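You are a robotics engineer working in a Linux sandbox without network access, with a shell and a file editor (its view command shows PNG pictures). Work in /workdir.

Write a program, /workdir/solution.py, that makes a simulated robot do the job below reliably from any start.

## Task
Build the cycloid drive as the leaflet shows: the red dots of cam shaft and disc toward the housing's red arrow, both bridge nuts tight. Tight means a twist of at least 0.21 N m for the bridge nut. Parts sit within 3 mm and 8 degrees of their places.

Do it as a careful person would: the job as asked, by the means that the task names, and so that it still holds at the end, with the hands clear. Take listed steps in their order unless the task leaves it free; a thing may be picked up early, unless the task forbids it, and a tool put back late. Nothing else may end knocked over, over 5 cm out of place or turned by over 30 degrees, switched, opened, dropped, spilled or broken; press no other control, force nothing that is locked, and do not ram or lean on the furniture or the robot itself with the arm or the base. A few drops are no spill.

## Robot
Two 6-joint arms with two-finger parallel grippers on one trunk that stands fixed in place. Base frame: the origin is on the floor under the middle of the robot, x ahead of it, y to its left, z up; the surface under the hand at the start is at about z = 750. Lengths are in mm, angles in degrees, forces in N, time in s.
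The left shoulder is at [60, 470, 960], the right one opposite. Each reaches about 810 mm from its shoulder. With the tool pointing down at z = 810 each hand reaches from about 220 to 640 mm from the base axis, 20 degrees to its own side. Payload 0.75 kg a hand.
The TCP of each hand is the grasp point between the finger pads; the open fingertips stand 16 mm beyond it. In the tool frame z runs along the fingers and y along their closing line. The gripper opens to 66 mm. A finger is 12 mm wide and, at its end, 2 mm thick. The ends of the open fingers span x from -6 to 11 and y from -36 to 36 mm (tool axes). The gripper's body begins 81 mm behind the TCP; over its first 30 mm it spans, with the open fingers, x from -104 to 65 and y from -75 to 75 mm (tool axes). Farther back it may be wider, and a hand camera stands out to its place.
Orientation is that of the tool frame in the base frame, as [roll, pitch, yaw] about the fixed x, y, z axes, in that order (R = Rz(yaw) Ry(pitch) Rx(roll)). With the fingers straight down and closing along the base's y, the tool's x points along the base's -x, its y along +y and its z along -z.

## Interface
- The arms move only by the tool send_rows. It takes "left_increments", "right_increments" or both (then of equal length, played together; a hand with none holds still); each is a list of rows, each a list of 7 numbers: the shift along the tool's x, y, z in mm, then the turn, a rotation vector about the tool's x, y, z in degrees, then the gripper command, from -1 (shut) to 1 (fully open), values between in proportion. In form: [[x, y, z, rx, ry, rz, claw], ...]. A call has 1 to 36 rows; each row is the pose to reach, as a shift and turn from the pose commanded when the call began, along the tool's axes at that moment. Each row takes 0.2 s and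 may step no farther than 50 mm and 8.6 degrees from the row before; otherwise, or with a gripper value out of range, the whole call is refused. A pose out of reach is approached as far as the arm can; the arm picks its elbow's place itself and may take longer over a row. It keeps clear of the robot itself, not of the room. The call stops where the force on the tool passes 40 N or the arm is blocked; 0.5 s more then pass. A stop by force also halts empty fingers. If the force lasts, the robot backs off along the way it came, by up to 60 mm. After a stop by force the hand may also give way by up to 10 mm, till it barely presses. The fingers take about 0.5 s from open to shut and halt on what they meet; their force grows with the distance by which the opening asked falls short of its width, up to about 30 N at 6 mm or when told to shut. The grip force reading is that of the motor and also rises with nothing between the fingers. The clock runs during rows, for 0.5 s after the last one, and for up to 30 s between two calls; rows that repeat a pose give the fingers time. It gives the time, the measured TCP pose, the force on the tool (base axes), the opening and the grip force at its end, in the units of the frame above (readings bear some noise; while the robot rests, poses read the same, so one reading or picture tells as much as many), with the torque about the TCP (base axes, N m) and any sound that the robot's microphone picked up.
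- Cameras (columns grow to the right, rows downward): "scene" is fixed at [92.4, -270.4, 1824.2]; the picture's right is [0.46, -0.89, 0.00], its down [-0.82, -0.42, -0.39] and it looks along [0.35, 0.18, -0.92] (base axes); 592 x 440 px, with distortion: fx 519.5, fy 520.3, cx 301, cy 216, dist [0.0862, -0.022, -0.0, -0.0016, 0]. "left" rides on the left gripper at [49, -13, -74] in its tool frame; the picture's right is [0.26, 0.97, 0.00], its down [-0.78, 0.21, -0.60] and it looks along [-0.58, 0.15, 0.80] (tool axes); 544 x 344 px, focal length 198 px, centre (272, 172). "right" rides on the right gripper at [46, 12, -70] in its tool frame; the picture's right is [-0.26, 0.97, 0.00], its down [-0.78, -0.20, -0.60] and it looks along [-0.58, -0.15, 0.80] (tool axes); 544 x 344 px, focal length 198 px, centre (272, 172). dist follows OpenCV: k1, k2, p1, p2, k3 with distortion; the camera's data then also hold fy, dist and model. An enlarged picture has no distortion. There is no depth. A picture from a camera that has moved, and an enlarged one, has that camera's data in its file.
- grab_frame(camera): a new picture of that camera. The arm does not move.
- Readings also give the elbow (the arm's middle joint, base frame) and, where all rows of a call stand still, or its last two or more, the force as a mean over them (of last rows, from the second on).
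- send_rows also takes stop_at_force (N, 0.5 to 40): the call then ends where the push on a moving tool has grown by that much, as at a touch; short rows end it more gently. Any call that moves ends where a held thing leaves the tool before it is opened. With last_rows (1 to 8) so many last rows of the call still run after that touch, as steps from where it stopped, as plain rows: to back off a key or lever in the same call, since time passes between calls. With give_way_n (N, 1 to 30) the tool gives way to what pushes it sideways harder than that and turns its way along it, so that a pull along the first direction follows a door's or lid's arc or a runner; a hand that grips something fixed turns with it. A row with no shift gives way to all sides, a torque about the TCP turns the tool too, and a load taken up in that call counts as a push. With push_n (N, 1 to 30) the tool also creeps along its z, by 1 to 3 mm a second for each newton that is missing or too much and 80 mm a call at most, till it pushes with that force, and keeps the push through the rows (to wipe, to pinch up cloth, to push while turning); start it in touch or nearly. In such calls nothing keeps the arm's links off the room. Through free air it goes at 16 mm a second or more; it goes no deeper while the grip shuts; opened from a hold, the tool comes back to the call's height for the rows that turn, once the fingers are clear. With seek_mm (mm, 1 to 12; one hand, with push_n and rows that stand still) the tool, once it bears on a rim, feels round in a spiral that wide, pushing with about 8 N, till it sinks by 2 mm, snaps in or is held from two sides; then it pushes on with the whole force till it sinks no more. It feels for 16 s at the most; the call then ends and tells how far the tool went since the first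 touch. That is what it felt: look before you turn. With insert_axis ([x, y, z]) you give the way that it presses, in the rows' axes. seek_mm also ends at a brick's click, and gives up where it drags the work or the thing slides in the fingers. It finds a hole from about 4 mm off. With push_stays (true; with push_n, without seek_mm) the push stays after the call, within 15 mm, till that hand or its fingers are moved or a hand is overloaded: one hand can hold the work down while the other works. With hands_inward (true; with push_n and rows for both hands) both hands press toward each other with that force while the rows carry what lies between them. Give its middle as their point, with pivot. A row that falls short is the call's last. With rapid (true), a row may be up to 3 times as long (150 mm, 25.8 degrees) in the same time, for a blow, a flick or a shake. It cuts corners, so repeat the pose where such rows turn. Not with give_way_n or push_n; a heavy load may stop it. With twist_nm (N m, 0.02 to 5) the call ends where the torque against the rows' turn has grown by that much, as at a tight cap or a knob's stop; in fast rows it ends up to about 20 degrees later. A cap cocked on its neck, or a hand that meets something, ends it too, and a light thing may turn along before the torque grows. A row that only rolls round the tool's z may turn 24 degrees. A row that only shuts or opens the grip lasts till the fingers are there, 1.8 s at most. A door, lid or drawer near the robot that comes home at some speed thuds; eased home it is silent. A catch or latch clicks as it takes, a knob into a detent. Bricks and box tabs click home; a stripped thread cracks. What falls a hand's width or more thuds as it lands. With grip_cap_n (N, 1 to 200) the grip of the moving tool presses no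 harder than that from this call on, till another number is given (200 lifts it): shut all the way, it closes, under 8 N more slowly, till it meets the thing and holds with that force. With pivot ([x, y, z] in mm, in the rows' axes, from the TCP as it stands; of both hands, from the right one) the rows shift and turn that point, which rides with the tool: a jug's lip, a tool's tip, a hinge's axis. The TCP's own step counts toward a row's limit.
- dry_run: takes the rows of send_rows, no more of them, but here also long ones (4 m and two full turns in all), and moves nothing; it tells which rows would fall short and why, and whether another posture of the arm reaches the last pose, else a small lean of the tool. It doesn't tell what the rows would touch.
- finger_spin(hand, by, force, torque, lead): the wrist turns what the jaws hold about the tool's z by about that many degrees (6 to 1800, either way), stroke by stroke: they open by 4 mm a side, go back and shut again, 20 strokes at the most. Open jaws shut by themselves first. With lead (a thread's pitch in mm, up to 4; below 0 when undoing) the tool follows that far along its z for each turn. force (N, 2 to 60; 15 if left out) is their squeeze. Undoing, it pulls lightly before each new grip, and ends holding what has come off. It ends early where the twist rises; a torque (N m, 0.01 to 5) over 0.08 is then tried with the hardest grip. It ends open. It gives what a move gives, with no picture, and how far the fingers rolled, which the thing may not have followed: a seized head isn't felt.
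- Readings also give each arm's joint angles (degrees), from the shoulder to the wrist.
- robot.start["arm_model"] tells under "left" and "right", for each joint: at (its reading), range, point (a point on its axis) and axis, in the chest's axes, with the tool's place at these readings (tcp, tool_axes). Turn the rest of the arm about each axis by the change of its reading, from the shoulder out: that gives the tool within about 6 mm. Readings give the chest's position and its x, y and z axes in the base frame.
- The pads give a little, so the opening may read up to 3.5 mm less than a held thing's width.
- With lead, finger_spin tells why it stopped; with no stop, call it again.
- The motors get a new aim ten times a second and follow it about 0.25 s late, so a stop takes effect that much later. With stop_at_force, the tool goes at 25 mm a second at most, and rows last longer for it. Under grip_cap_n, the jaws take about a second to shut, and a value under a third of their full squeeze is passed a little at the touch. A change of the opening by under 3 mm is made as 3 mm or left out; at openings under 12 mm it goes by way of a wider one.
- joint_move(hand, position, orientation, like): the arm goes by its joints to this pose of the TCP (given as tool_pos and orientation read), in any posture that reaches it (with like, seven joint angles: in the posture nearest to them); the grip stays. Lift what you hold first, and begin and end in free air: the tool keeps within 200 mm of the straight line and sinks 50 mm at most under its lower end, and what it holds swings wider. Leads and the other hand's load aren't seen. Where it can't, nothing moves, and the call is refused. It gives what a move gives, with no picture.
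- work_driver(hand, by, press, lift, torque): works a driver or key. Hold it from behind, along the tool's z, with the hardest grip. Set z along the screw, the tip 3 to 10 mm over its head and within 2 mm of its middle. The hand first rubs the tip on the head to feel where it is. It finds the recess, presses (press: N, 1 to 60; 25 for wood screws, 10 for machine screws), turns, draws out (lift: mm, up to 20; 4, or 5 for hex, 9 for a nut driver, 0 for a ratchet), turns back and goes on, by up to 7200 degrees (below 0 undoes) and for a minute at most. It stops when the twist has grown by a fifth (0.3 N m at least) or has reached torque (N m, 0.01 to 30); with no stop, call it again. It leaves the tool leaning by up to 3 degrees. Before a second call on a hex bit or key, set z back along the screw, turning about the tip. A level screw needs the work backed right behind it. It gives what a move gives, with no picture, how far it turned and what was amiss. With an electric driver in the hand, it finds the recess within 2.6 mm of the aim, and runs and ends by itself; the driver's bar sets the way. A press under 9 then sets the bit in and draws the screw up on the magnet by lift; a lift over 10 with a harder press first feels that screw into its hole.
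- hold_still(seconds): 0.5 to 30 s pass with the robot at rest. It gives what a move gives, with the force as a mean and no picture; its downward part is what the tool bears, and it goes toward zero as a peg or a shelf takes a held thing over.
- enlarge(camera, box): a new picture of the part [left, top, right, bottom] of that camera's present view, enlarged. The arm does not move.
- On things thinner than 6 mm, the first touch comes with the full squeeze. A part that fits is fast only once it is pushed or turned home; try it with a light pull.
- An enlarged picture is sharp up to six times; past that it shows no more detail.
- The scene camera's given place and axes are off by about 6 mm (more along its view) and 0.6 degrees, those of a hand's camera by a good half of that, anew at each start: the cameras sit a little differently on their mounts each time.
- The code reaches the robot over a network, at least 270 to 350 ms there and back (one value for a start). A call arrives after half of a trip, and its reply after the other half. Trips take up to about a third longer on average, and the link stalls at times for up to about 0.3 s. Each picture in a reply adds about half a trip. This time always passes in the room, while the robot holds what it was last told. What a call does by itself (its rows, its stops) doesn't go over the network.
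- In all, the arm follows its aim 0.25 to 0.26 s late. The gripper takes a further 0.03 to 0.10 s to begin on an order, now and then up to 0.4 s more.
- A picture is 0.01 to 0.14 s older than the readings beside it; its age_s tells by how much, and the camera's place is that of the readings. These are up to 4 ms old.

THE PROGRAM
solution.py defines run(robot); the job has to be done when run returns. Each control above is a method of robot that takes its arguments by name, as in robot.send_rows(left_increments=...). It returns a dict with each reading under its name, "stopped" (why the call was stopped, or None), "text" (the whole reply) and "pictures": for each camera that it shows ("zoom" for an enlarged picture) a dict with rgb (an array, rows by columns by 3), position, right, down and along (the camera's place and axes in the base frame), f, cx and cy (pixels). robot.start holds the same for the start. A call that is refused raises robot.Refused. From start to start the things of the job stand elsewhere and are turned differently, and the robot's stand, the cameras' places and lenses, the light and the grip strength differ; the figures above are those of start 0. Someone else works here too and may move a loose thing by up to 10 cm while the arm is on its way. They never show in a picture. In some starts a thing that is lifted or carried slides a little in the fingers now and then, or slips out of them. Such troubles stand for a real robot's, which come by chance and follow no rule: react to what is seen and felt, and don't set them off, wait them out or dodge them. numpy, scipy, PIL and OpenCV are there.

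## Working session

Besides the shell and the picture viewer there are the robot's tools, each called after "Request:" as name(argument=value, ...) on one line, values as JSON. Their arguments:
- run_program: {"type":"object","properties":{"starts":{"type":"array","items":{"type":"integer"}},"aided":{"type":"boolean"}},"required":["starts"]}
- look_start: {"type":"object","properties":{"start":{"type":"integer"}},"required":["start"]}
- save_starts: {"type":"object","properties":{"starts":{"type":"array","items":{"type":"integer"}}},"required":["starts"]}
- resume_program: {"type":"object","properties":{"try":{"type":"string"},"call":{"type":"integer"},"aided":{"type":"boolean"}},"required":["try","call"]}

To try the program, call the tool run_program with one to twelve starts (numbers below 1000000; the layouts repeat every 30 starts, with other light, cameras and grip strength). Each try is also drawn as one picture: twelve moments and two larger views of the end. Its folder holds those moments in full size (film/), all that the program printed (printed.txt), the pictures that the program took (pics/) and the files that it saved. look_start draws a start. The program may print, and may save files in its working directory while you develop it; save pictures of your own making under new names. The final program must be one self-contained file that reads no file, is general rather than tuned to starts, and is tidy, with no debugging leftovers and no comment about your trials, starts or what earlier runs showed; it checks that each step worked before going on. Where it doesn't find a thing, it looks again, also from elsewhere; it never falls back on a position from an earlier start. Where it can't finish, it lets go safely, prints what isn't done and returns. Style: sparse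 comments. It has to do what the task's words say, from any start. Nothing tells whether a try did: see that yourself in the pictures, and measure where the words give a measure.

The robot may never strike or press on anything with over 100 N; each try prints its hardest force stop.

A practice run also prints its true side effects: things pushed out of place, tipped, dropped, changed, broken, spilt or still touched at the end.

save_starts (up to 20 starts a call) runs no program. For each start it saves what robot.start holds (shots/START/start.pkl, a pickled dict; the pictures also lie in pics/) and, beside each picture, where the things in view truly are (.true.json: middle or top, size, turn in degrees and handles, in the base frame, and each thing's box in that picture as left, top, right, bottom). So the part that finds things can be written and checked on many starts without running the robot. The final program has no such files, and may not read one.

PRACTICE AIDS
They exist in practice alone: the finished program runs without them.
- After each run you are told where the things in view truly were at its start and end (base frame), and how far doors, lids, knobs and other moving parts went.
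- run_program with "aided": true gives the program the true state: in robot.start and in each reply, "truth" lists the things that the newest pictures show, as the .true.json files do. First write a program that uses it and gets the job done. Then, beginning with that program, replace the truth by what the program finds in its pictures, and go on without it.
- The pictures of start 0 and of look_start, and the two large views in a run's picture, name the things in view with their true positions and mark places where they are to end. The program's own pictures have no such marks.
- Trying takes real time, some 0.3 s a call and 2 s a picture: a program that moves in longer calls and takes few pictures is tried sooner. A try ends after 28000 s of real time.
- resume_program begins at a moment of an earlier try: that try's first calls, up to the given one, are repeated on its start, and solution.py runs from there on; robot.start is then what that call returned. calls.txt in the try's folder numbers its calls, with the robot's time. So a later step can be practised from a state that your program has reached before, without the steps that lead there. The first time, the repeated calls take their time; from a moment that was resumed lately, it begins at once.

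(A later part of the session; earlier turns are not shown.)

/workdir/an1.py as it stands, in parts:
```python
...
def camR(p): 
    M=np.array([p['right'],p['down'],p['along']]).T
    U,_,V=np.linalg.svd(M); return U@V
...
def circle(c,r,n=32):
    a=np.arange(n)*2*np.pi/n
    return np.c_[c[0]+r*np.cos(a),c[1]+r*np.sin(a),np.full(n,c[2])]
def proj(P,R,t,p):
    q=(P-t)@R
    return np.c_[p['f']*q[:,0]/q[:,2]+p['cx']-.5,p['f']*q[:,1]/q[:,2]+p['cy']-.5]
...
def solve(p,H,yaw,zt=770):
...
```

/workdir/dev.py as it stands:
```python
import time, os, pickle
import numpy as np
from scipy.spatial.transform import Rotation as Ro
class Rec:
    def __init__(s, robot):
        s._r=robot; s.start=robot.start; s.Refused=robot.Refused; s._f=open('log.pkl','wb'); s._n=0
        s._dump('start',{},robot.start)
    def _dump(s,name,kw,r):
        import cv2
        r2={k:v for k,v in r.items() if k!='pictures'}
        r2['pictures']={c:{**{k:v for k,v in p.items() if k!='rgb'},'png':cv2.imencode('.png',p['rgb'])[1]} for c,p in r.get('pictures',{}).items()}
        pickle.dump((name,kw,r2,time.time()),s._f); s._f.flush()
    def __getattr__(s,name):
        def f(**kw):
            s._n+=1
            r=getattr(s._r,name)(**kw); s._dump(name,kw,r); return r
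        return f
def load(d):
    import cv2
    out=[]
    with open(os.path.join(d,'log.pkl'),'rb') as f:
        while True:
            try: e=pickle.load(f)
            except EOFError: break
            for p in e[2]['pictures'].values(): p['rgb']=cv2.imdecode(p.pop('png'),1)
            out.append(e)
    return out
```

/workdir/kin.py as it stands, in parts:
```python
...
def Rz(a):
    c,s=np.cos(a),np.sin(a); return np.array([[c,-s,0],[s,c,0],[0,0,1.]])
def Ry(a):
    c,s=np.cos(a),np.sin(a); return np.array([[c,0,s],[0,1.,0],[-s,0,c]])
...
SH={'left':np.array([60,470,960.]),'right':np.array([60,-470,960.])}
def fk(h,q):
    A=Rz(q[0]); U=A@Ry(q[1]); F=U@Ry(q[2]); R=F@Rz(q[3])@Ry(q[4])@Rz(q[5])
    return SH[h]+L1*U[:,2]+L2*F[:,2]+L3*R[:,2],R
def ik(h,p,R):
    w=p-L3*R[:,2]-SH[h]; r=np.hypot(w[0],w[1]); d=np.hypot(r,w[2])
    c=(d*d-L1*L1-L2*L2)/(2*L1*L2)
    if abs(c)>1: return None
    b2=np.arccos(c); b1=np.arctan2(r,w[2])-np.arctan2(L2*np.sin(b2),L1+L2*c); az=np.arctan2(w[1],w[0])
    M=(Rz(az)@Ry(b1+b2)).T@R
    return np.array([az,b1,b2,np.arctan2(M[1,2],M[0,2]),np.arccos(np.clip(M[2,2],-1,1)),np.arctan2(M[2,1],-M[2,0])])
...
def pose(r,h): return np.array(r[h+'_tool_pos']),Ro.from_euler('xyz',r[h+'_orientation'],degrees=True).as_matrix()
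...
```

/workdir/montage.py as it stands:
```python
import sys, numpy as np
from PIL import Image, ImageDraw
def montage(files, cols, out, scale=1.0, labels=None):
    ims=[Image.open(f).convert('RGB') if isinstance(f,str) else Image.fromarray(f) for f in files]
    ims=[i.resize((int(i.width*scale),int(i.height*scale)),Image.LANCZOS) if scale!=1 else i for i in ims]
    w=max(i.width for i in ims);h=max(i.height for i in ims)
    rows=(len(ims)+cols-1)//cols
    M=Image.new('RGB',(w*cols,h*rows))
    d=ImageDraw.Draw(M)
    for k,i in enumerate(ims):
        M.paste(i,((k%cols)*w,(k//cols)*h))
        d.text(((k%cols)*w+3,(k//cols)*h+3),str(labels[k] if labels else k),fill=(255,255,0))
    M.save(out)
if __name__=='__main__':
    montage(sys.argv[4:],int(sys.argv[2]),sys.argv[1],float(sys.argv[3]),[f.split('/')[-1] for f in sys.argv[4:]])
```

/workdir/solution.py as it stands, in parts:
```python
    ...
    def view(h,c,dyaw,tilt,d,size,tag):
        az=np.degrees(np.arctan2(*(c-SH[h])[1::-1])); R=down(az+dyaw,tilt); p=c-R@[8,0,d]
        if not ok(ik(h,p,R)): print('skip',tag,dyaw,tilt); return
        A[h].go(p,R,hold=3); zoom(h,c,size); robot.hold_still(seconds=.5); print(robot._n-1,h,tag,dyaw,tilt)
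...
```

```bash
cd /workdir; python3 - <<'E'
from dev import *
from montage import *
L=load('runs/008_start22'); L1=load('runs/008_start1')
g=lambda L,i:np.clip(255*(L[i][2]['pictures']['zoom']['rgb']/230.)**.8,0,255).astype(np.uint8)
ids=[68,71,74,78,81,84,88,91,94]
montage([g(L,i) for i in ids],3,'v/a.png',1,ids)
ids=[162,165,168,172,175,178,182,185,188,192,195,198]
montage([g(L,i) for i in ids[:3]]+[g(L1,i) for i in ids[:3]]+[g(L,i) for i in ids[3:]],3,'v/b.png',1,ids[:3]+ids)
ids=[204,207,210,213,216,219,222,39,51]
montage([g(L,i) if i>100 else g(L,i-1+1) for i in ids],3,'v/c.png',1,ids)
E
```

```text
(no output)
```

View /workdir/v/a.png

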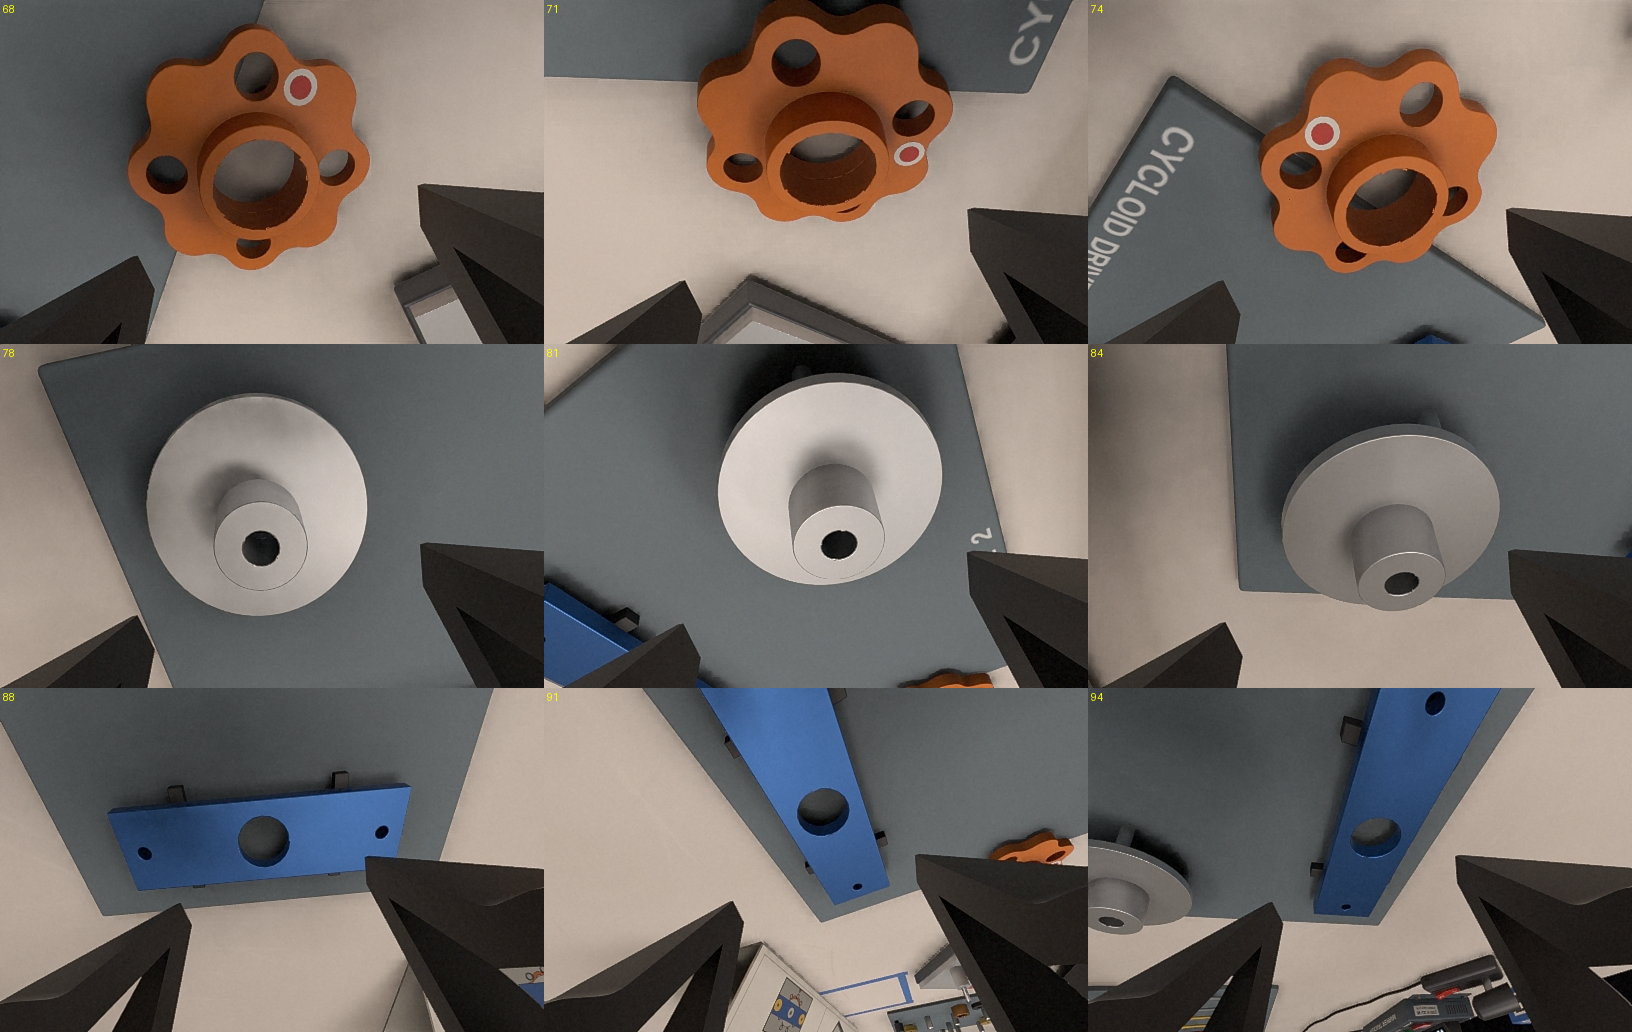

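View /workdir/v/b.png

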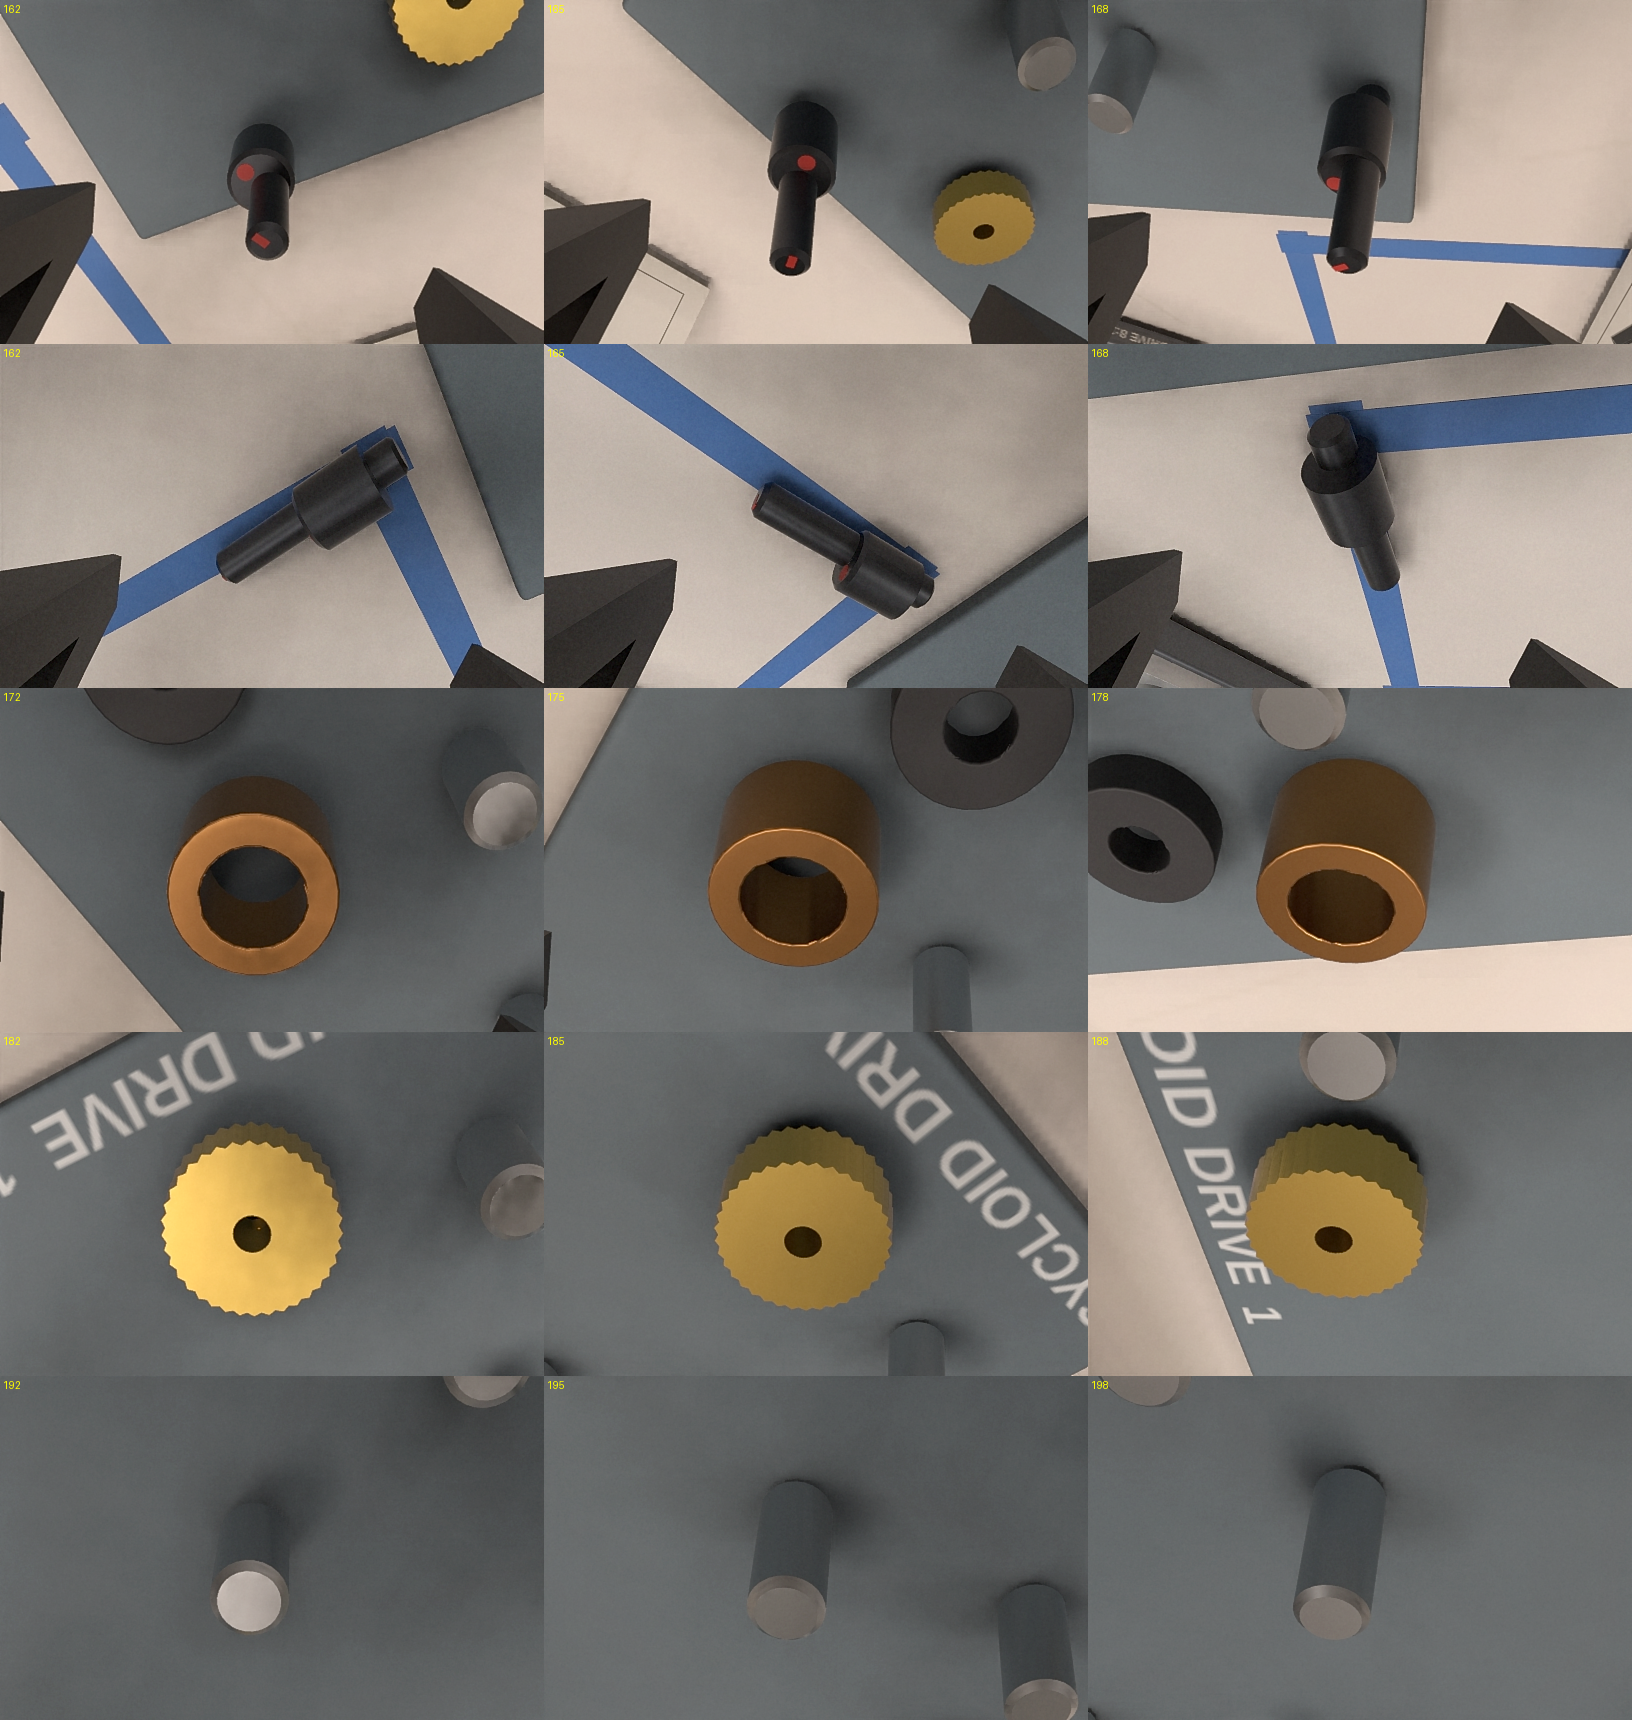

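View /workdir/v/c.png

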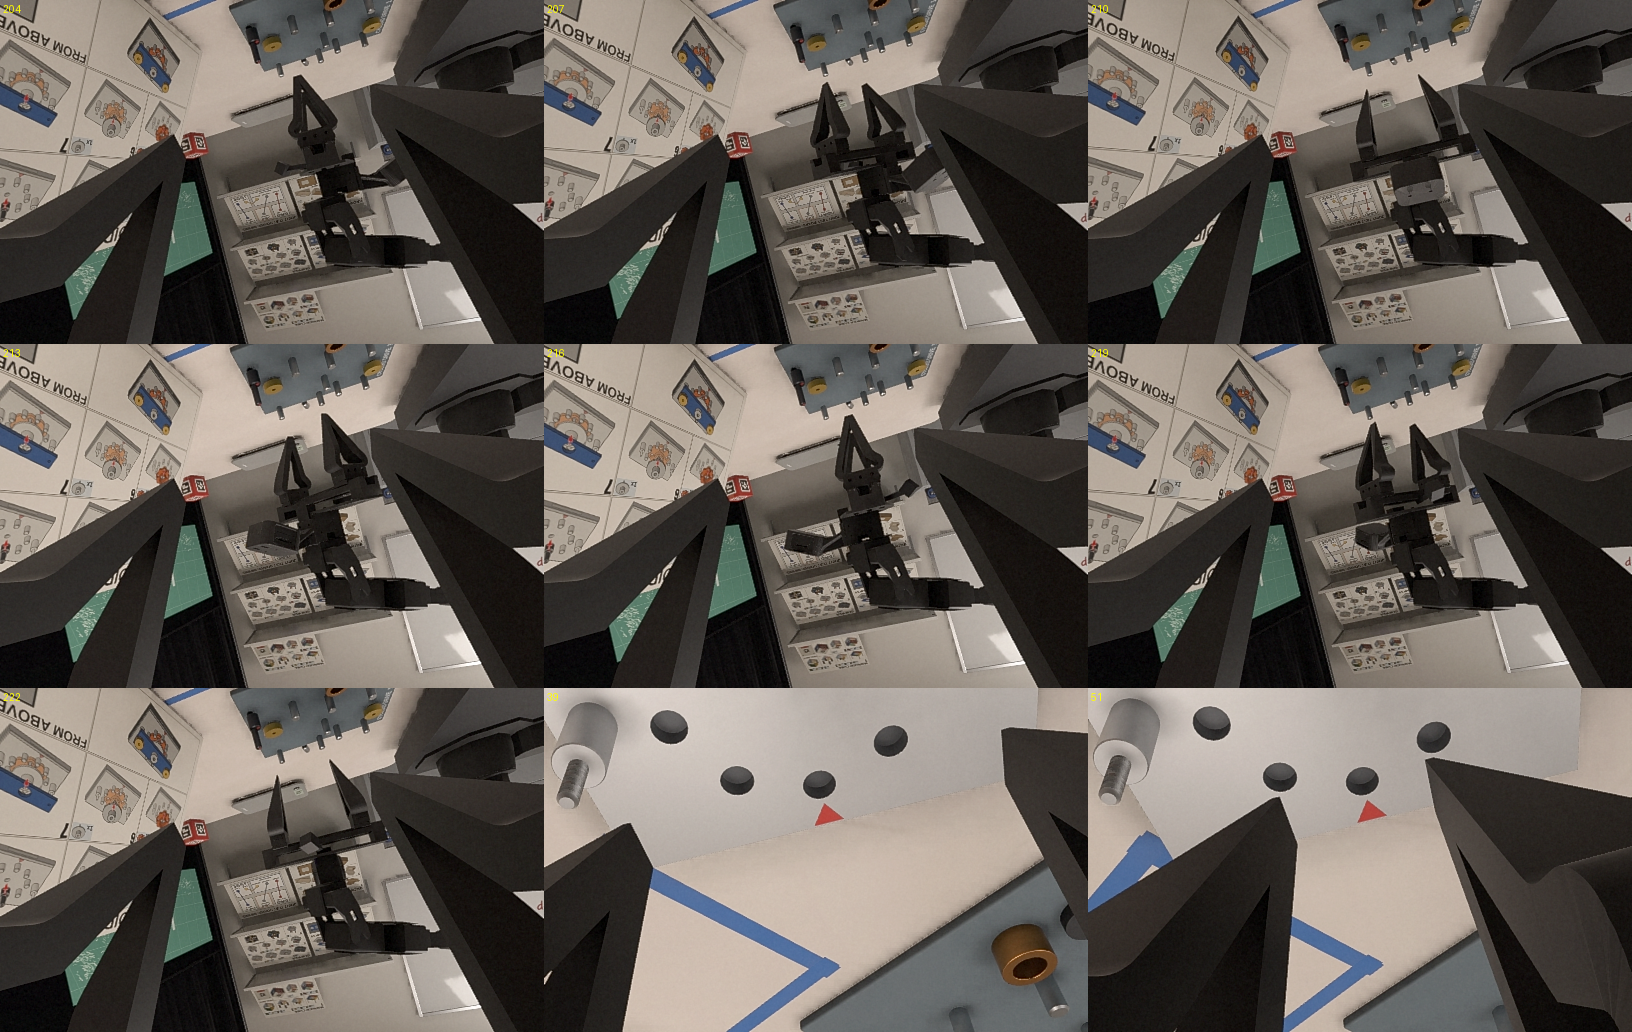

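```bash
cd /workdir; cat > an3.py <<'E'
from an1 import *
import kin
from kin import Rz,Ry,Rx,SH
np.set_printoptions(precision=2,suppress=True,linewidth=170)
def nominal(h):
    s=1 if h=='right' else -1
    M=np.array([[-s*.2565,.9665,0],[-.776,-s*.2055,-.597],[-.577,-s*.153,.802]]).T
    U,_,V=np.linalg.svd(M); return U@V,np.array([48.5,s*12.8,-74.5])
def frames(h,q):
    A=Rz(q[0]); U=A@Ry(q[1]); F=U@Ry(q[2]); G=F@Rz(q[3]); W=G@Ry(q[4]); R=W@Rz(q[5])
    e=SH[h]+kin.L1*U[:,2]; w=e+kin.L2*F[:,2]
    return np.array([SH[h],SH[h],e,w,w,w]),np.array([A[:,2],A[:,1],A[:,1],F[:,2],G[:,1],R[:,2]]),w+kin.L3*R[:,2]
def torques(P,A,tcp):
    ms=[(0.79,P[1]*.3+P[2]*0.7,1),(0.73,(P[2]+P[3])/2,2),(0.9,P[4]+(tcp-P[4])*.35,5)]
    return np.array([sum(A[j]@np.cross((c-P[j])/1000,[0,0,-9.8*m]) for m,c,l in ms if l>=j) for j in range(6)])
def getviews(L,h):
    V=[]
    for i,(n,kw,r,_) in enumerate(L):
        if n=='enlarge' and kw['camera']==h:
            p=r['pictures']['zoom']; rr=L[i+1][2]; tp,tR=kin.pose(rr,h)
            V.append(dict(i=i,p=p,R0=camR(p),t0=np.array(p['position']),tp=tp,tR=tR,op=rr[h+'_opening']))
    mR=Ro.from_matrix([v['tR'].T@v['R0'] for v in V]).mean().as_matrix(); mt=np.median([v['tR'].T@(v['t0']-v['tp']) for v in V],0)
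    for v in V:
        v['tR']=v['R0']@mR.T; v['tp']=v['t0']-v['tR']@mt; v['q']=kin.ik(h,v['tp'],v['tR']); v['P'],v['A'],tcp=frames(h,v['q']); v['tau']=torques(v['P'],v['A'],tcp)
    return V,mR,mt
def truetool(h,v,x):
    return kin.fk(h,v['q']+np.radians(x[:6]+x[12:18]*v['tau']))
def truecam(h,v,x):
    p,R=truetool(h,v,x); nR,nt=nominal(h)
    return R@nR@Ro.from_rotvec(x[6:9],degrees=True).as_matrix(),p+R@(nt+x[9:12])
if __name__=='__main__':
  out={}
  for d in ('runs/008_start1','runs/008_start22'):
    L=load(d); Ht=[t for t in L[0][2]['truth'] if t['name']=='drive housing'][0]; H=np.array(Ht['centre']); H[2]=770
    VV={}
    for h in ('right','left'):
        V,mR,mt=getviews(L,h); print(h,'reported mount',mt,Ro.from_matrix(nominal(h)[0].T@mR).as_rotvec(degrees=True))
        for v in V[:11]:
            s=solve(v['p'],Ht['centre'],Ht['yaw'])
            if s and s[2]<.2: v['R'],v['t']=s[0]; v['t']=v['t']+H; v['rad']=s[1]
        VV[h]=V
    for flex in (0,1):
        def res(y):
            out=[];pri=[]
            for k,h in enumerate(VV):
                x=y[18*k:18*k+18]*np.r_[np.ones(12),np.full(6,flex)]
                for v in VV[h]:
                    if 'R' not in v: continue
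                    R,t=truecam(h,v,x); Y=Rz(np.radians(y[39])); tm=H+y[36:39]+Y@(v['t']-H)*(1+y[40]/100)
                    out.append(np.r_[t-tm,Ro.from_matrix(R@(Y@v['R']).T).as_rotvec(degrees=True)*3])
                pri.append(y[18*k:18*k+18]*np.r_[[.05]*5,.5,[.05]*3,[.02]*3,[.05]*6])
            return np.r_[np.ravel(out),np.ravel(pri),y[36:38]*.2,y[39]*.2]
        s=least_squares(res,np.zeros(41)); y=s.x; e=s.fun[:-39].reshape(-1,6)/[1,1,1,3,3,3]
        for k,h in enumerate(VV): print(' ',h,'off',y[18*k:18*k+6],'mount',y[18*k+6:18*k+12],'k',y[18*k+12:18*k+18])
        print('  H',y[36:],'rms',e.std(0),len(e))
    out[d]=y
  pickle.dump(out,open('cal8.pkl','wb'))
E
python3 an3.py
```

```text
right reported mount [ 48.85  12.66 -74.11] [ 0.03  0.13 -0.07]
left reported mount [ 47.85 -12.67 -74.28] [ 0.03  0.08 -0.06]
  right off [-0.64  0.07 -0.36  0.48  0.78 -0.01] mount [-0.25  0.03 -0.3   4.68 -1.94 -0.2 ] k [ 0. -0. -0.  0.  0.  0.]
  left off [-0.5  -0.23 -0.08 -0.32 -1.85  0.02] mount [ 0.03 -1.28  1.18  5.84 -1.11 -4.45] k [-0.  0. -0. -0. -0. -0.]
  H [ 3.   -3.12  6.92 -0.55 -0.53] rms [0.23 0.24 0.33 0.07 0.05 0.04] 22
  right off [-0.6   0.15 -0.88  0.48  0.76 -0.01] mount [-0.25  0.01 -0.28  4.61 -1.92 -0.14] k [ 0.   -0.01  0.16  0.02 -0.13  0.  ]
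  left off [-0.52 -0.31 -0.72 -0.32 -1.88  0.02] mount [ 0.   -1.27  1.16  5.76 -1.13 -4.06] k [0.   0.   0.21 0.48 0.1  0.  ]
  H [ 2.72 -2.98  6.84 -0.54 -0.6 ] rms [0.23 0.23 0.31 0.05 0.05 0.04] 22
right reported mount [ 48.3   13.35 -73.99] [0.05 0.01 0.  ]
left reported mount [ 48.6  -13.   -74.92] [ 0.02 -0.03 -0.01]
  right off [-0.86 -0.74  0.24  3.53 -0.36  0.02] mount [ 0.35 -0.65  1.29  0.78  1.23 -4.81] k [ 0.  0.  0. -0.  0. -0.]
  left off [ 0.03 -0.07 -0.34 -0.03  0.93  0.02] mount [-0.22 -0.73  1.45  6.25  3.05 -6.93] k [ 0. -0.  0. -0.  0. -0.]
  H [-0.62  1.71  7.48  0.15  0.01] rms [0.27 0.34 0.59 0.1  0.07 0.07] 22
  right off [-0.82 -0.92 -0.3   3.53 -0.35  0.02] mount [ 0.34 -0.67  1.32  0.82  1.3  -5.32] k [ 0.    0.02  0.19  0.34 -0.55  0.  ]
  left off [-0.02 -0.27 -0.45 -0.03  0.96  0.02] mount [-0.24 -0.71  1.42  6.31  2.99 -7.13] k [0.   0.02 0.03 0.37 0.2  0.  ]
  H [-1.02  1.55  7.67  0.15  0.21] rms [0.28 0.31 0.57 0.08 0.08 0.06] 22
```

```bash
cd /workdir; python3 - <<'E'
from an3 import *
from montage import *
L=load('runs/008_start22'); y=pickle.load(open('cal8.pkl','rb'))['runs/008_start22']
g=lambda L,i,c:np.clip(255*(L[i][2]['pictures'][c]['rgb']/130.)**.7,0,255).astype(np.uint8)
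ims=[]
for i,c,op in ((38,'right',66),(50,'right',26),(54,'right',13),(55,'zoom',13)):
    im=cv2.resize(g(L,i,c),None,fx=1.6,fy=1.6,interpolation=cv2.INTER_CUBIC); p=L[i][2]['pictures'][c]
    nR,nt=nominal('right'); R=nR@Ro.from_rotvec(y[6:9],degrees=True).as_matrix(); t=nt+y[9:12]
    for s in (1,-1):
        for z in (16,0,-20,-40):
            for x in (-20,-10,0,10,20):
                u=(proj(np.array([[x,s*op/2,z]]),R,t,p)[0]+.5)*1.6
                cv2.circle(im,tuple(int(a) for a in u),3 if x==0 else 2,(255,0,0) if s>0 else (0,0,255),-1)
    ims.append(im)
montage(ims,2,'v/a.png')
E
```

```text
(no output)
```

View /workdir/v/a.png

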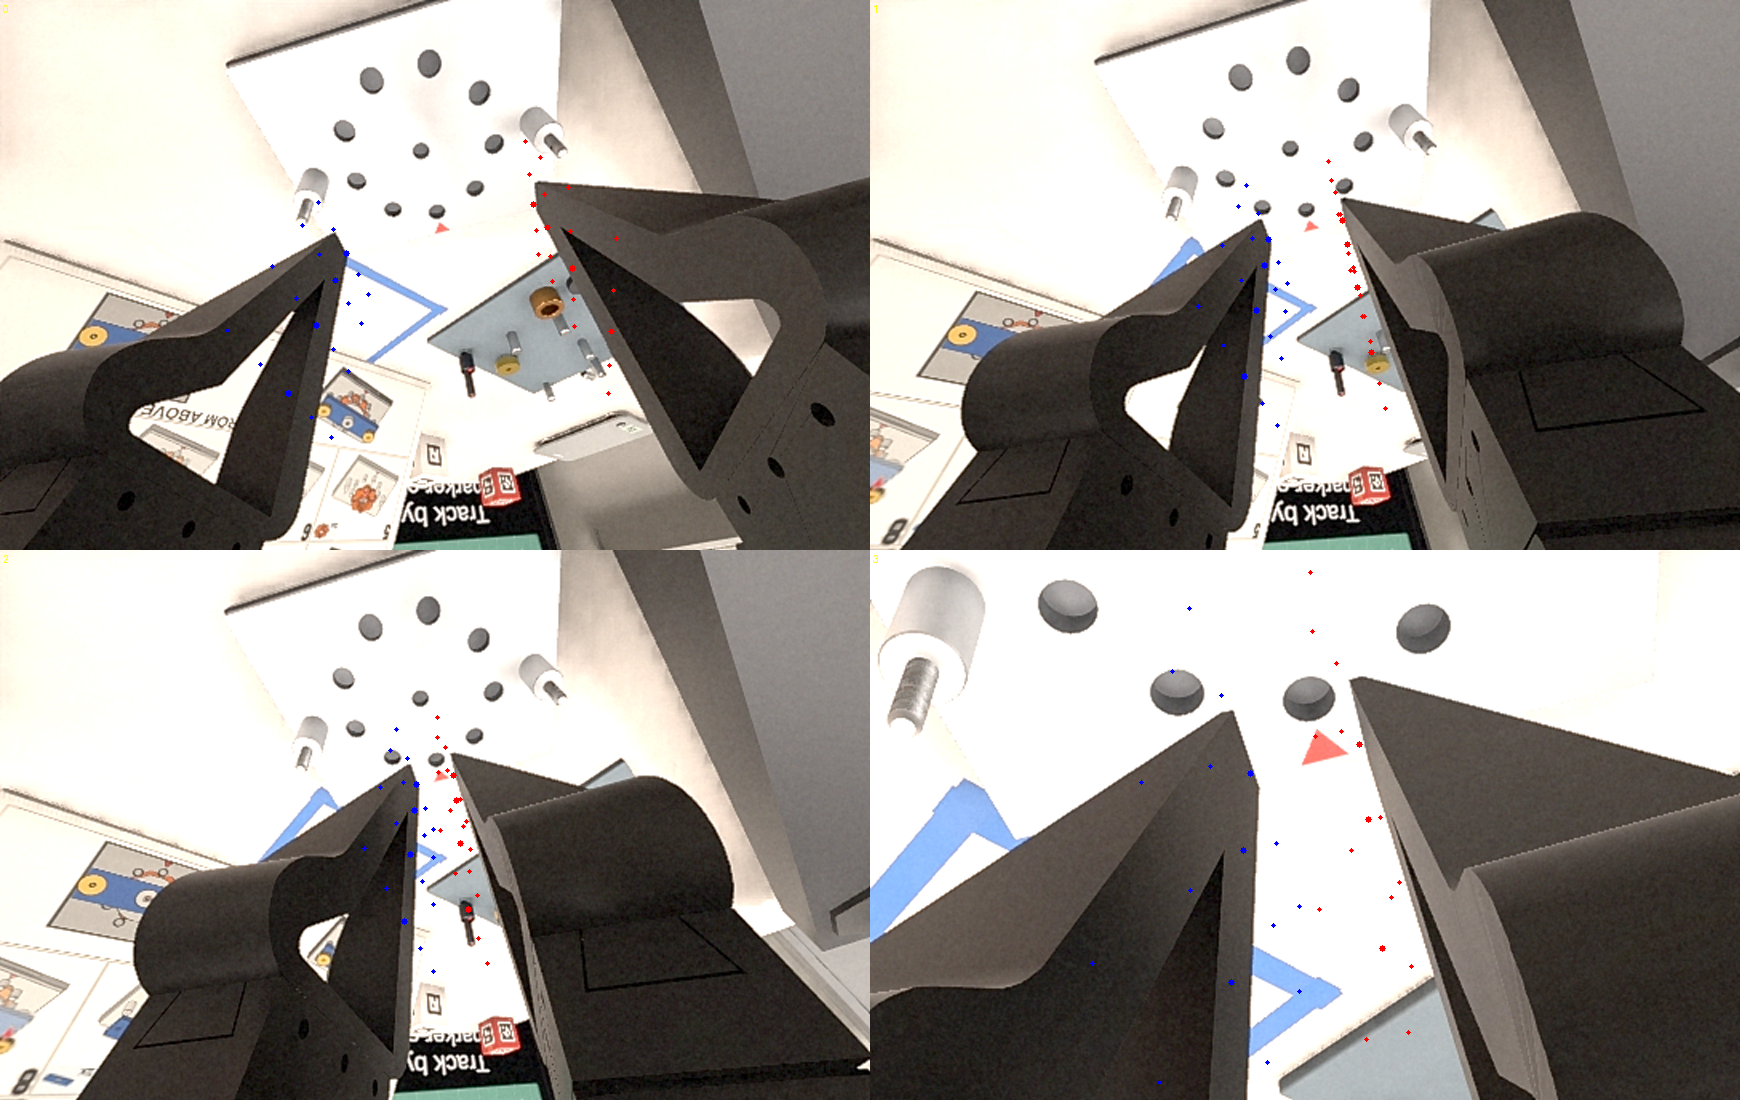

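```bash
mkdir -p /workdir/src; cd /workdir; cat > src/10_geometry.py <<'E'
"""Assembles the cycloid drive with two soft arms and their hand cameras.

Lengths are in mm, angles in radians. A pose is a 4 x 4 matrix. A part's frame has its origin in
the middle of its foot, z up its axis and x toward its red mark.
"""
import itertools

import cv2
import numpy as np
from scipy.optimize import least_squares
from scipy.spatial import ConvexHull
from scipy.spatial.transform import Rotation

DEG = np.pi / 180
X, Y, Z = np.eye(3)


# ---------------------------------------------------------------- geometry

def unit(v):
    return v / (np.linalg.norm(v, axis=-1, keepdims=True) + 1e-12)


def norm(v):
    return float(np.linalg.norm(v))


def wrap(angle, period=2 * np.pi):
    return (angle + period / 2) % period - period / 2


def heading(v):
    return float(np.arctan2(v[1], v[0]))


def polar(radius, angle, z=0.0):
    return np.stack(np.broadcast_arrays(radius * np.cos(angle), radius * np.sin(angle), z), -1)


def shift(v):
    pose = np.eye(4)
    pose[:3, 3] = v
    return pose


def turn(vector):
    pose = np.eye(4)
    pose[:3, :3] = cv2.Rodrigues(np.asarray(vector, float))[0]
    return pose


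def turn_of(pose):
    return Rotation.from_matrix(pose[:3, :3]).as_rotvec()


def inverse(pose):
    out = np.eye(4)
    out[:3, :3] = pose[:3, :3].T
    out[:3, 3] = -pose[:3, :3].T @ pose[:3, 3]
    return out


def carry(pose, points):
    return np.asarray(points, float) @ pose[:3, :3].T + pose[:3, 3]


def nudge(pose, step):
    """Shifts by step[:3] and turns by step[3:] about the pose's origin, along the outer axes."""
    out = turn(step[3:]) @ pose
    out[:3, 3] = pose[:3, 3] + step[:3]
    return out


def gap(pose, other):
    """The nudge that takes pose to other."""
    return np.r_[other[:3, 3] - pose[:3, 3], turn_of(other @ inverse(pose))]


def lean(pose):
    return float(np.arccos(np.clip(pose[2, 2], -1, 1)))


def yaw_of(pose):
    return float(np.arctan2(pose[1, 0] - pose[0, 1], pose[0, 0] + pose[1, 1]))


def standing(position, yaw=0.0):
    return shift(position) @ turn(Z * yaw)


class Solid:
    """A convex body, as the planes that bound it."""

    def __init__(self, corners):
        self.corners = np.asarray(corners, float)
        self.planes = np.unique(ConvexHull(self.corners).equations.round(5), axis=0)
        self.middle = (self.corners.min(0) + self.corners.max(0)) / 2
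        self.radius = np.linalg.norm(self.corners - self.middle, axis=1).max()

    def distance(self, points):
        return (points @ self.planes[:, :3].T + self.planes[:, 3]).max(-1)

    def hides(self, points, eye, margin):
        ray = eye - points
        along = np.clip(((self.middle - points) * ray).sum(1) / (ray * ray).sum(1), 0, 1)
        off = np.linalg.norm(points + along[:, None] * ray - self.middle, axis=1)
        near = off < self.radius + abs(margin)
        if near.any():
            start = points[near] @ self.planes[:, :3].T + self.planes[:, 3] - margin
            slope = ray[near] @ self.planes[:, :3].T
            slope[np.abs(slope) < 1e-9] = 1e-9
            cut = -start / slope
            enter = np.where(slope < 0, cut, 0).max(1)
            leave = np.where(slope > 0, cut, 1).min(1)
            near[near] = np.maximum(enter, 0) < np.minimum(leave, 1)
        return near


def block(low, high):
    return Solid(list(itertools.product(*zip(low, high))))


class Shape:
    """The edges that a thing shows and the solids that it is made of."""

    def __init__(self, step=1.5):
        self.step = step
        self.points = np.zeros((0, 3))
        self.tangents = np.zeros((0, 3))
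        self.rods = []
        self.solids = []

    def edge(self, points, tangents):
        self.points = np.r_[self.points, points]
        self.tangents = np.r_[self.tangents, np.broadcast_to(unit(tangents), points.shape)]
        return self

    def spread(self, length):
        count = max(2, int(length / self.step + 0.37))
        return (np.arange(count) + 0.5) / count

    def line(self, a, b):
        a, b = np.asarray(a, float), np.asarray(b, float)
        return self.edge(a + self.spread(norm(b - a))[:, None] * (b - a), b - a)

    def polygon(self, corners):
        for a, b in zip(corners, np.roll(corners, -1, 0)):
            self.line(a, b)
        return self

    def circle(self, radius, z, at=(0, 0)):
        angle = self.spread(2 * np.pi * radius) * 2 * np.pi
        return self.edge(polar(radius, angle, z) + [at[0], at[1], 0], polar(1, angle + np.pi / 2))

    def rod(self, radius, low, high, at=(0, 0), chamfers=(0, 0), rims=(True, True)):
        rings = []
        for z, way, chamfer, rim in zip((low, high), (1, -1), chamfers, rims):
            for r, h in sorted({(radius - chamfer, z), (radius, z + way * chamfer)}):
                rings.append(polar(r, np.arange(24) * np.pi / 12, h) + [at[0], at[1], 0])
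                if rim:
                    self.circle(r, h, at)
        self.rods.append((radius, low + chamfers[0], high - chamfers[1], np.array([at[0], at[1], 0.0])))
        self.solids.append(Solid(np.concatenate(rings)))
        return self

    def slab(self, x, y, low, high):
        self.solids.append(block((-x, -y, low), (x, y, high)))
        return self.polygon(np.array([(x, y, high), (-x, y, high), (-x, -y, high), (x, -y, high)]))

    def hides(self, points, eye, margin):
        hidden = np.zeros(len(points), bool)
        for solid in self.solids:
            hidden |= solid.hides(points, eye, margin)
        return hidden

    def outline(self, eye):
        points, tangents = [self.points], [self.tangents]
        for radius, low, high, at in self.rods:
            way = eye - at
            half = np.arccos(min(1.0, radius / (np.hypot(way[0], way[1]) + 1e-9)))
            z = low + self.spread(high - low) * (high - low)
            for side in (half, -half):
                points.append(polar(radius, heading(way) + side, z) + at)
                tangents.append(np.tile(Z, (len(z), 1)))
        return np.concatenate(points), np.concatenate(tangents)
E
cat > src/30_view.py <<'E'


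# ---------------------------------------------------------------- pictures

def sample(image, uv):
    uv = np.ascontiguousarray(uv, np.float32)
    flat = uv.reshape(-1, 2)
    rows = -(-len(flat) // 1024)
    padded = np.zeros((max(rows, 1) * 1024, 2), np.float32)
    padded[:len(flat)] = flat
    out = cv2.remap(image, padded.reshape(-1, 1024, 2), None, cv2.INTER_LINEAR)
    return out.reshape(len(padded), -1)[:len(flat)].reshape(uv.shape[:-1] + image.shape[2:])


def edge_field(image, blur):
    """Squared gradient of a colour picture: its size, and its direction as a doubled angle."""
    smooth = cv2.GaussianBlur(image, (0, 0), blur)
    gx = cv2.Scharr(smooth, cv2.CV_32F, 1, 0, scale=1 / 32)
    gy = cv2.Scharr(smooth, cv2.CV_32F, 0, 1, scale=1 / 32)
    ones = np.ones((1, 3), np.float32)
    xx, yy, xy = (cv2.transform(a * b, ones) for a, b in ((gx, gx), (gy, gy), (gx, gy)))
    return cv2.merge([xx + yy, xx - yy, 2 * xy])


def doubled(normals):
    return np.stack([normals[..., 0] ** 2 - normals[..., 1] ** 2, 2 * normals[..., 0] * normals[..., 1]], -1)


class View:
    """A picture with the camera's pose and the things that stand before the lens."""

    def __init__(self, picture, pose, screens=()):
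        self.rgb = np.asarray(picture["rgb"])[..., :3]
        self.size = np.array(self.rgb.shape[1::-1])
        self.focal = float(picture["f"])
        self.centre = np.array([picture["cx"] - 0.5, picture["cy"] - 0.5])
        self.pose = pose
        self.screens = list(screens)
        self.tone = np.sqrt(self.rgb.astype(np.float32) + 4)
        self.field = edge_field(self.tone, 1.0)
        self.grain = float(np.median(self.field[::3, ::3, 0])) + 1e-4
        self.flow = self.field[..., 1:] / (self.field[..., :1] + 6 * self.grain)

    @property
    def eye(self):
        return self.pose[:3, 3]

    def local(self, points):
        return (points - self.eye) @ self.pose[:3, :3]

    def project(self, points):
        local = self.local(points)
        return self.focal * local[..., :2] / np.maximum(local[..., 2:], 1) + self.centre

    def rays(self, uv):
        flat = (np.asarray(uv, float) - self.centre) / self.focal
        return np.concatenate([flat, np.ones(flat.shape[:-1] + (1,))], -1) @ self.pose[:3, :3].T

    def on_level(self, uv, z):
        rays = self.rays(uv)
        return self.eye + rays * ((z - self.eye[2]) / np.minimum(rays[..., 2:], -1e-3))

    def scale(self, point):
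        return self.focal / max(self.local(point)[2], 1)

    def shows(self, points, others=(), border=3):
        uv = self.project(points)
        seen = ((uv > border) & (uv < self.size - 1 - border)).all(1) & (self.local(points)[:, 2] > 20)
        bodies = [(shape, self.pose @ pose) for shape, pose in self.screens] + list(others)
        for shape, pose in bodies:
            back = inverse(pose)
            seen[seen] = ~shape.hides(carry(back, points[seen]), carry(back, self.eye), 0.3)
        return seen

    def contour(self, shape, pose, others=()):
        """The edge points that can be seen, their normals in the picture, and their share of all."""
        eye = carry(inverse(pose), self.eye)
        points, tangents = shape.outline(eye)
        front = ~shape.hides(points, eye, -0.15)
        points, tangents = carry(pose, points[front]), tangents[front] @ pose[:3, :3].T
        seen = self.shows(points, others)
        points, tangents = points[seen], tangents[seen]
        along = self.project(points + 0.1 * tangents) - self.project(points)
        return points, unit(along[:, ::-1] * [1, -1]), float(seen.mean())

    def agreement(self, uv, normals):
        return (sample(self.flow, uv) * doubled(normals)).sum(-1)

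    def edges(self, uv, normals, span):
        """How far along each normal the picture has an edge, and how clear that edge is."""
        steps = np.arange(-np.ceil(span) - 1, np.ceil(span) + 1.1, 0.5)
        field = sample(self.field, uv[:, None] + steps[:, None] * normals[:, None])
        across = (field[..., 1:] * doubled(normals)[:, None]).sum(-1)
        size = np.sqrt(np.maximum(field[..., 0] + across, 0) / 2)
        clear = np.maximum(across, 0) / (field[..., 0] + 12 * self.grain)
        peak = (size[:, 2:-2] >= size[:, 1:-3]) & (size[:, 2:-2] >= size[:, 3:-1])
        merit = peak * clear[:, 2:-2] * size[:, 2:-2] ** 0.4 * np.exp(-0.7 * (steps[2:-2] / span) ** 2)
        row, best = np.arange(len(uv)), merit.argmax(1) + 2
        before, at, after = size[row, best - 2], size[row, best], size[row, best + 2]
        fine = np.clip(0.5 * (before - after) / np.minimum(before - 2 * at + after, -1e-9), -0.7, 0.7)
        return steps[best] + fine, clear[row, best] * (merit.max(1) > 0)

    def slopes(self, points, normals, origin):
        """How each edge point moves along its normal with a nudge about origin."""
        local = self.local(points)
        inner = np.c_[normals, -(normals * local[:, :2]).sum(1) / local[:, 2]] * self.focal / local[:, 2:]
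        outer = inner @ self.pose[:3, :3].T
        return np.c_[outer, np.cross(points - origin, outer)]
E
cat > build.py <<'E'
import glob,sys
def build(extra='',out='solution.py',upto='99'):
    s=''.join(open(f).read() for f in sorted(glob.glob('/workdir/src/*.py')) if f.split('/')[-1][:2]<=upto)
    open('/workdir/lib.py','w').write(s)
    if out: open('/workdir/'+out,'w').write(s+extra)
if __name__=='__main__':
    build(open(sys.argv[1]).read() if len(sys.argv)>1 and sys.argv[1]!='-' else '', None if sys.argv[1:]==['-'] else 'solution.py')
E
python3 build.py -
cat > metro.py <<'E'
from lib import *
import an3, pickle
from dev import load
from montage import montage
np.set_printoptions(precision=2,suppress=True,linewidth=170)
CAL=pickle.load(open('cal8.pkl','rb'))
def views(d,h):
    L=load(d); V,_,_=an3.getviews(L,h); y=CAL[d][(0 if h=='right' else 18):][:18]; out={}
    for v in V:
        R,t=an3.truecam(h,v,y); T=np.eye(4); T[:3,:3]=R; T[:3,3]=t
        w=View(v['p'],T); w.op=v['op']; nR,nt=an3.nominal(h); M=np.eye(4); M[:3,:3]=nR@Rotation.from_rotvec(y[6:9],degrees=True).as_matrix(); M[:3,3]=nt+y[9:12]; w.mount=M; w.raw=v
        out[v['i']]=w
    return L,out
def draw(view,items,k=1.5,gam=.7):
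    im=np.clip(255*(view.rgb/230.)**gam,0,255).astype(np.uint8); im=cv2.resize(im,None,fx=k,fy=k,interpolation=cv2.INTER_CUBIC)
    for sh,T in items:
        P,N,_=view.contour(sh,T)
        for u in view.project(P): cv2.circle(im,tuple(int(round(a*16)) for a in (u+.5)*k-.5),12,(0,255,0),-1,cv2.LINE_AA,4)
    return im
def pfit(make,x,vs,spans=(12,8,5,3,2,2),prior=None):
    """make(x)-> list over views of [(shape,pose,viewpose)]"""
    x=np.array(x,float); x0=x.copy()
    for span in spans:
        obs=[]
        for v,(sh,T,C) in zip(vs,make(x)):
            v.pose=C; eye=carry(inverse(T),v.eye); P,D=sh.outline(eye); W=carry(T,P)
            m=~sh.hides(P,eye,-.15)&v.shows(W); uv=v.project(W[m]); al=v.project(W[m]+.1*D[m]@T[:3,:3].T)-uv; n=unit(al[:,::-1]*[1,-1])
            off,cl=v.edges(uv,n,span); obs.append((m,uv+off[:,None]*n,n,cl))
        def res(x):
            r=[]
            for v,(sh,T,C),(m,e,n,cl) in zip(vs,make(x),obs):
                v.pose=C; P,D=sh.outline(carry(inverse(T),v.eye))
                if len(P)!=len(m): return None
                r.append(((v.project(carry(T,P[m]))-e)*n).sum(1))
            return np.concatenate(r)
        r0=res(x); J=[]
        for i in range(len(x)):
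            d=np.zeros(len(x)); d[i]=1e-3; r=res(x+d)
            if r is None: d=-d; r=res(x+d)
            J.append((r-r0)/d[i])
        J=np.array(J).T; cl=np.concatenate([o[3] for o in obs]); dx=np.zeros(len(x)); Pm=np.diag(1/np.asarray(prior,float)**2*.25) if prior is not None else np.eye(len(x))*1e-3
        for it in range(8):
            r=r0+J@dx; w=cl/(1+(r/max(span/4,.4))**2)
            dx=-np.linalg.solve(J.T@(J*w[:,None])+Pm,J.T@(w*r0)+Pm@(x-x0))
        x+=dx
    return x,np.median(abs(r[cl>.3]))
E
cat > m1.py <<'E'
from metro import *
def finger(x,s,op):
    xa,xb,zt,ta,xc,xd,tc,yd=x[:8]
    sh=Shape(1.0); y=op/2; P=lambda a,b,c:np.array([a,s*(y+b),c])
    return sh,P
def make_for(h,vs):
    def make(x):
        out=[]
        for v in vs:
            sh=Shape(1.0); xa,xb,zt,ta,xc,xd,tc,yd,gap0=x[:9]; hs=1 if h=='right' else -1
            for s in (1,-1):
                P=lambda a,b,c:np.array([a,s*(v.op/2+gap0+b),c])
                sh.line(P(xa,0,zt),P(xb,0,zt))
                sh.line(P(xa,ta,zt),P(xc,tc,-15))
                if s!=hs or v.op>30: sh.line(P(xb,0,zt),P(xd,yd,-15))
            out.append((sh,turn(Z*x[9]*DEG)@shift([0,x[10],0]),v.mount))
        return out
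    return make
ims=[]
for d in ('runs/008_start22','runs/008_start1'):
  for h,ids in (('right',[39,43,47,51,55]),('left',[133,137,141,145,149])):
    L,V=views(d,h); vs=[V[i] for i in ids]; mk=make_for(h,vs)
    x,r=pfit(mk,[7,-4,16,1.5,20,-10,12,0,0,0,0],vs,spans=(25,20,12,8,5,3,2,2),prior=[9]*7+[.01,9,9,9]); print(d,h,x,r)
    for k in (0,4): sh,T,C=mk(x)[k]; vs[k].pose=C; ims.append(draw(vs[k],[(sh,T)],.8))
montage(ims,4,'v/a.png')
E
python3 m1.py
```

```text
runs/008_start22 right [ 7.88 -1.28 14.92  2.7  17.42 -5.78  8.95  0.01  0.03  0.69  0.69] 0.42339969880731493
runs/008_start22 left [ 8.71 -1.12 14.87  1.79 14.85 -5.23 14.75  0.   -0.04  1.96 -0.44] 0.1329304512431974
runs/008_start1 right [ 8.34 -1.52 17.1   1.86 14.94 -5.78 15.76  0.   -0.09 -0.47  0.  ] 0.143715614375987
runs/008_start1 left [ 7.57 -2.39 17.27  1.73 14.03 -7.42 15.98  0.   -0.03  1.94  0.15] 0.1434317405422763
```

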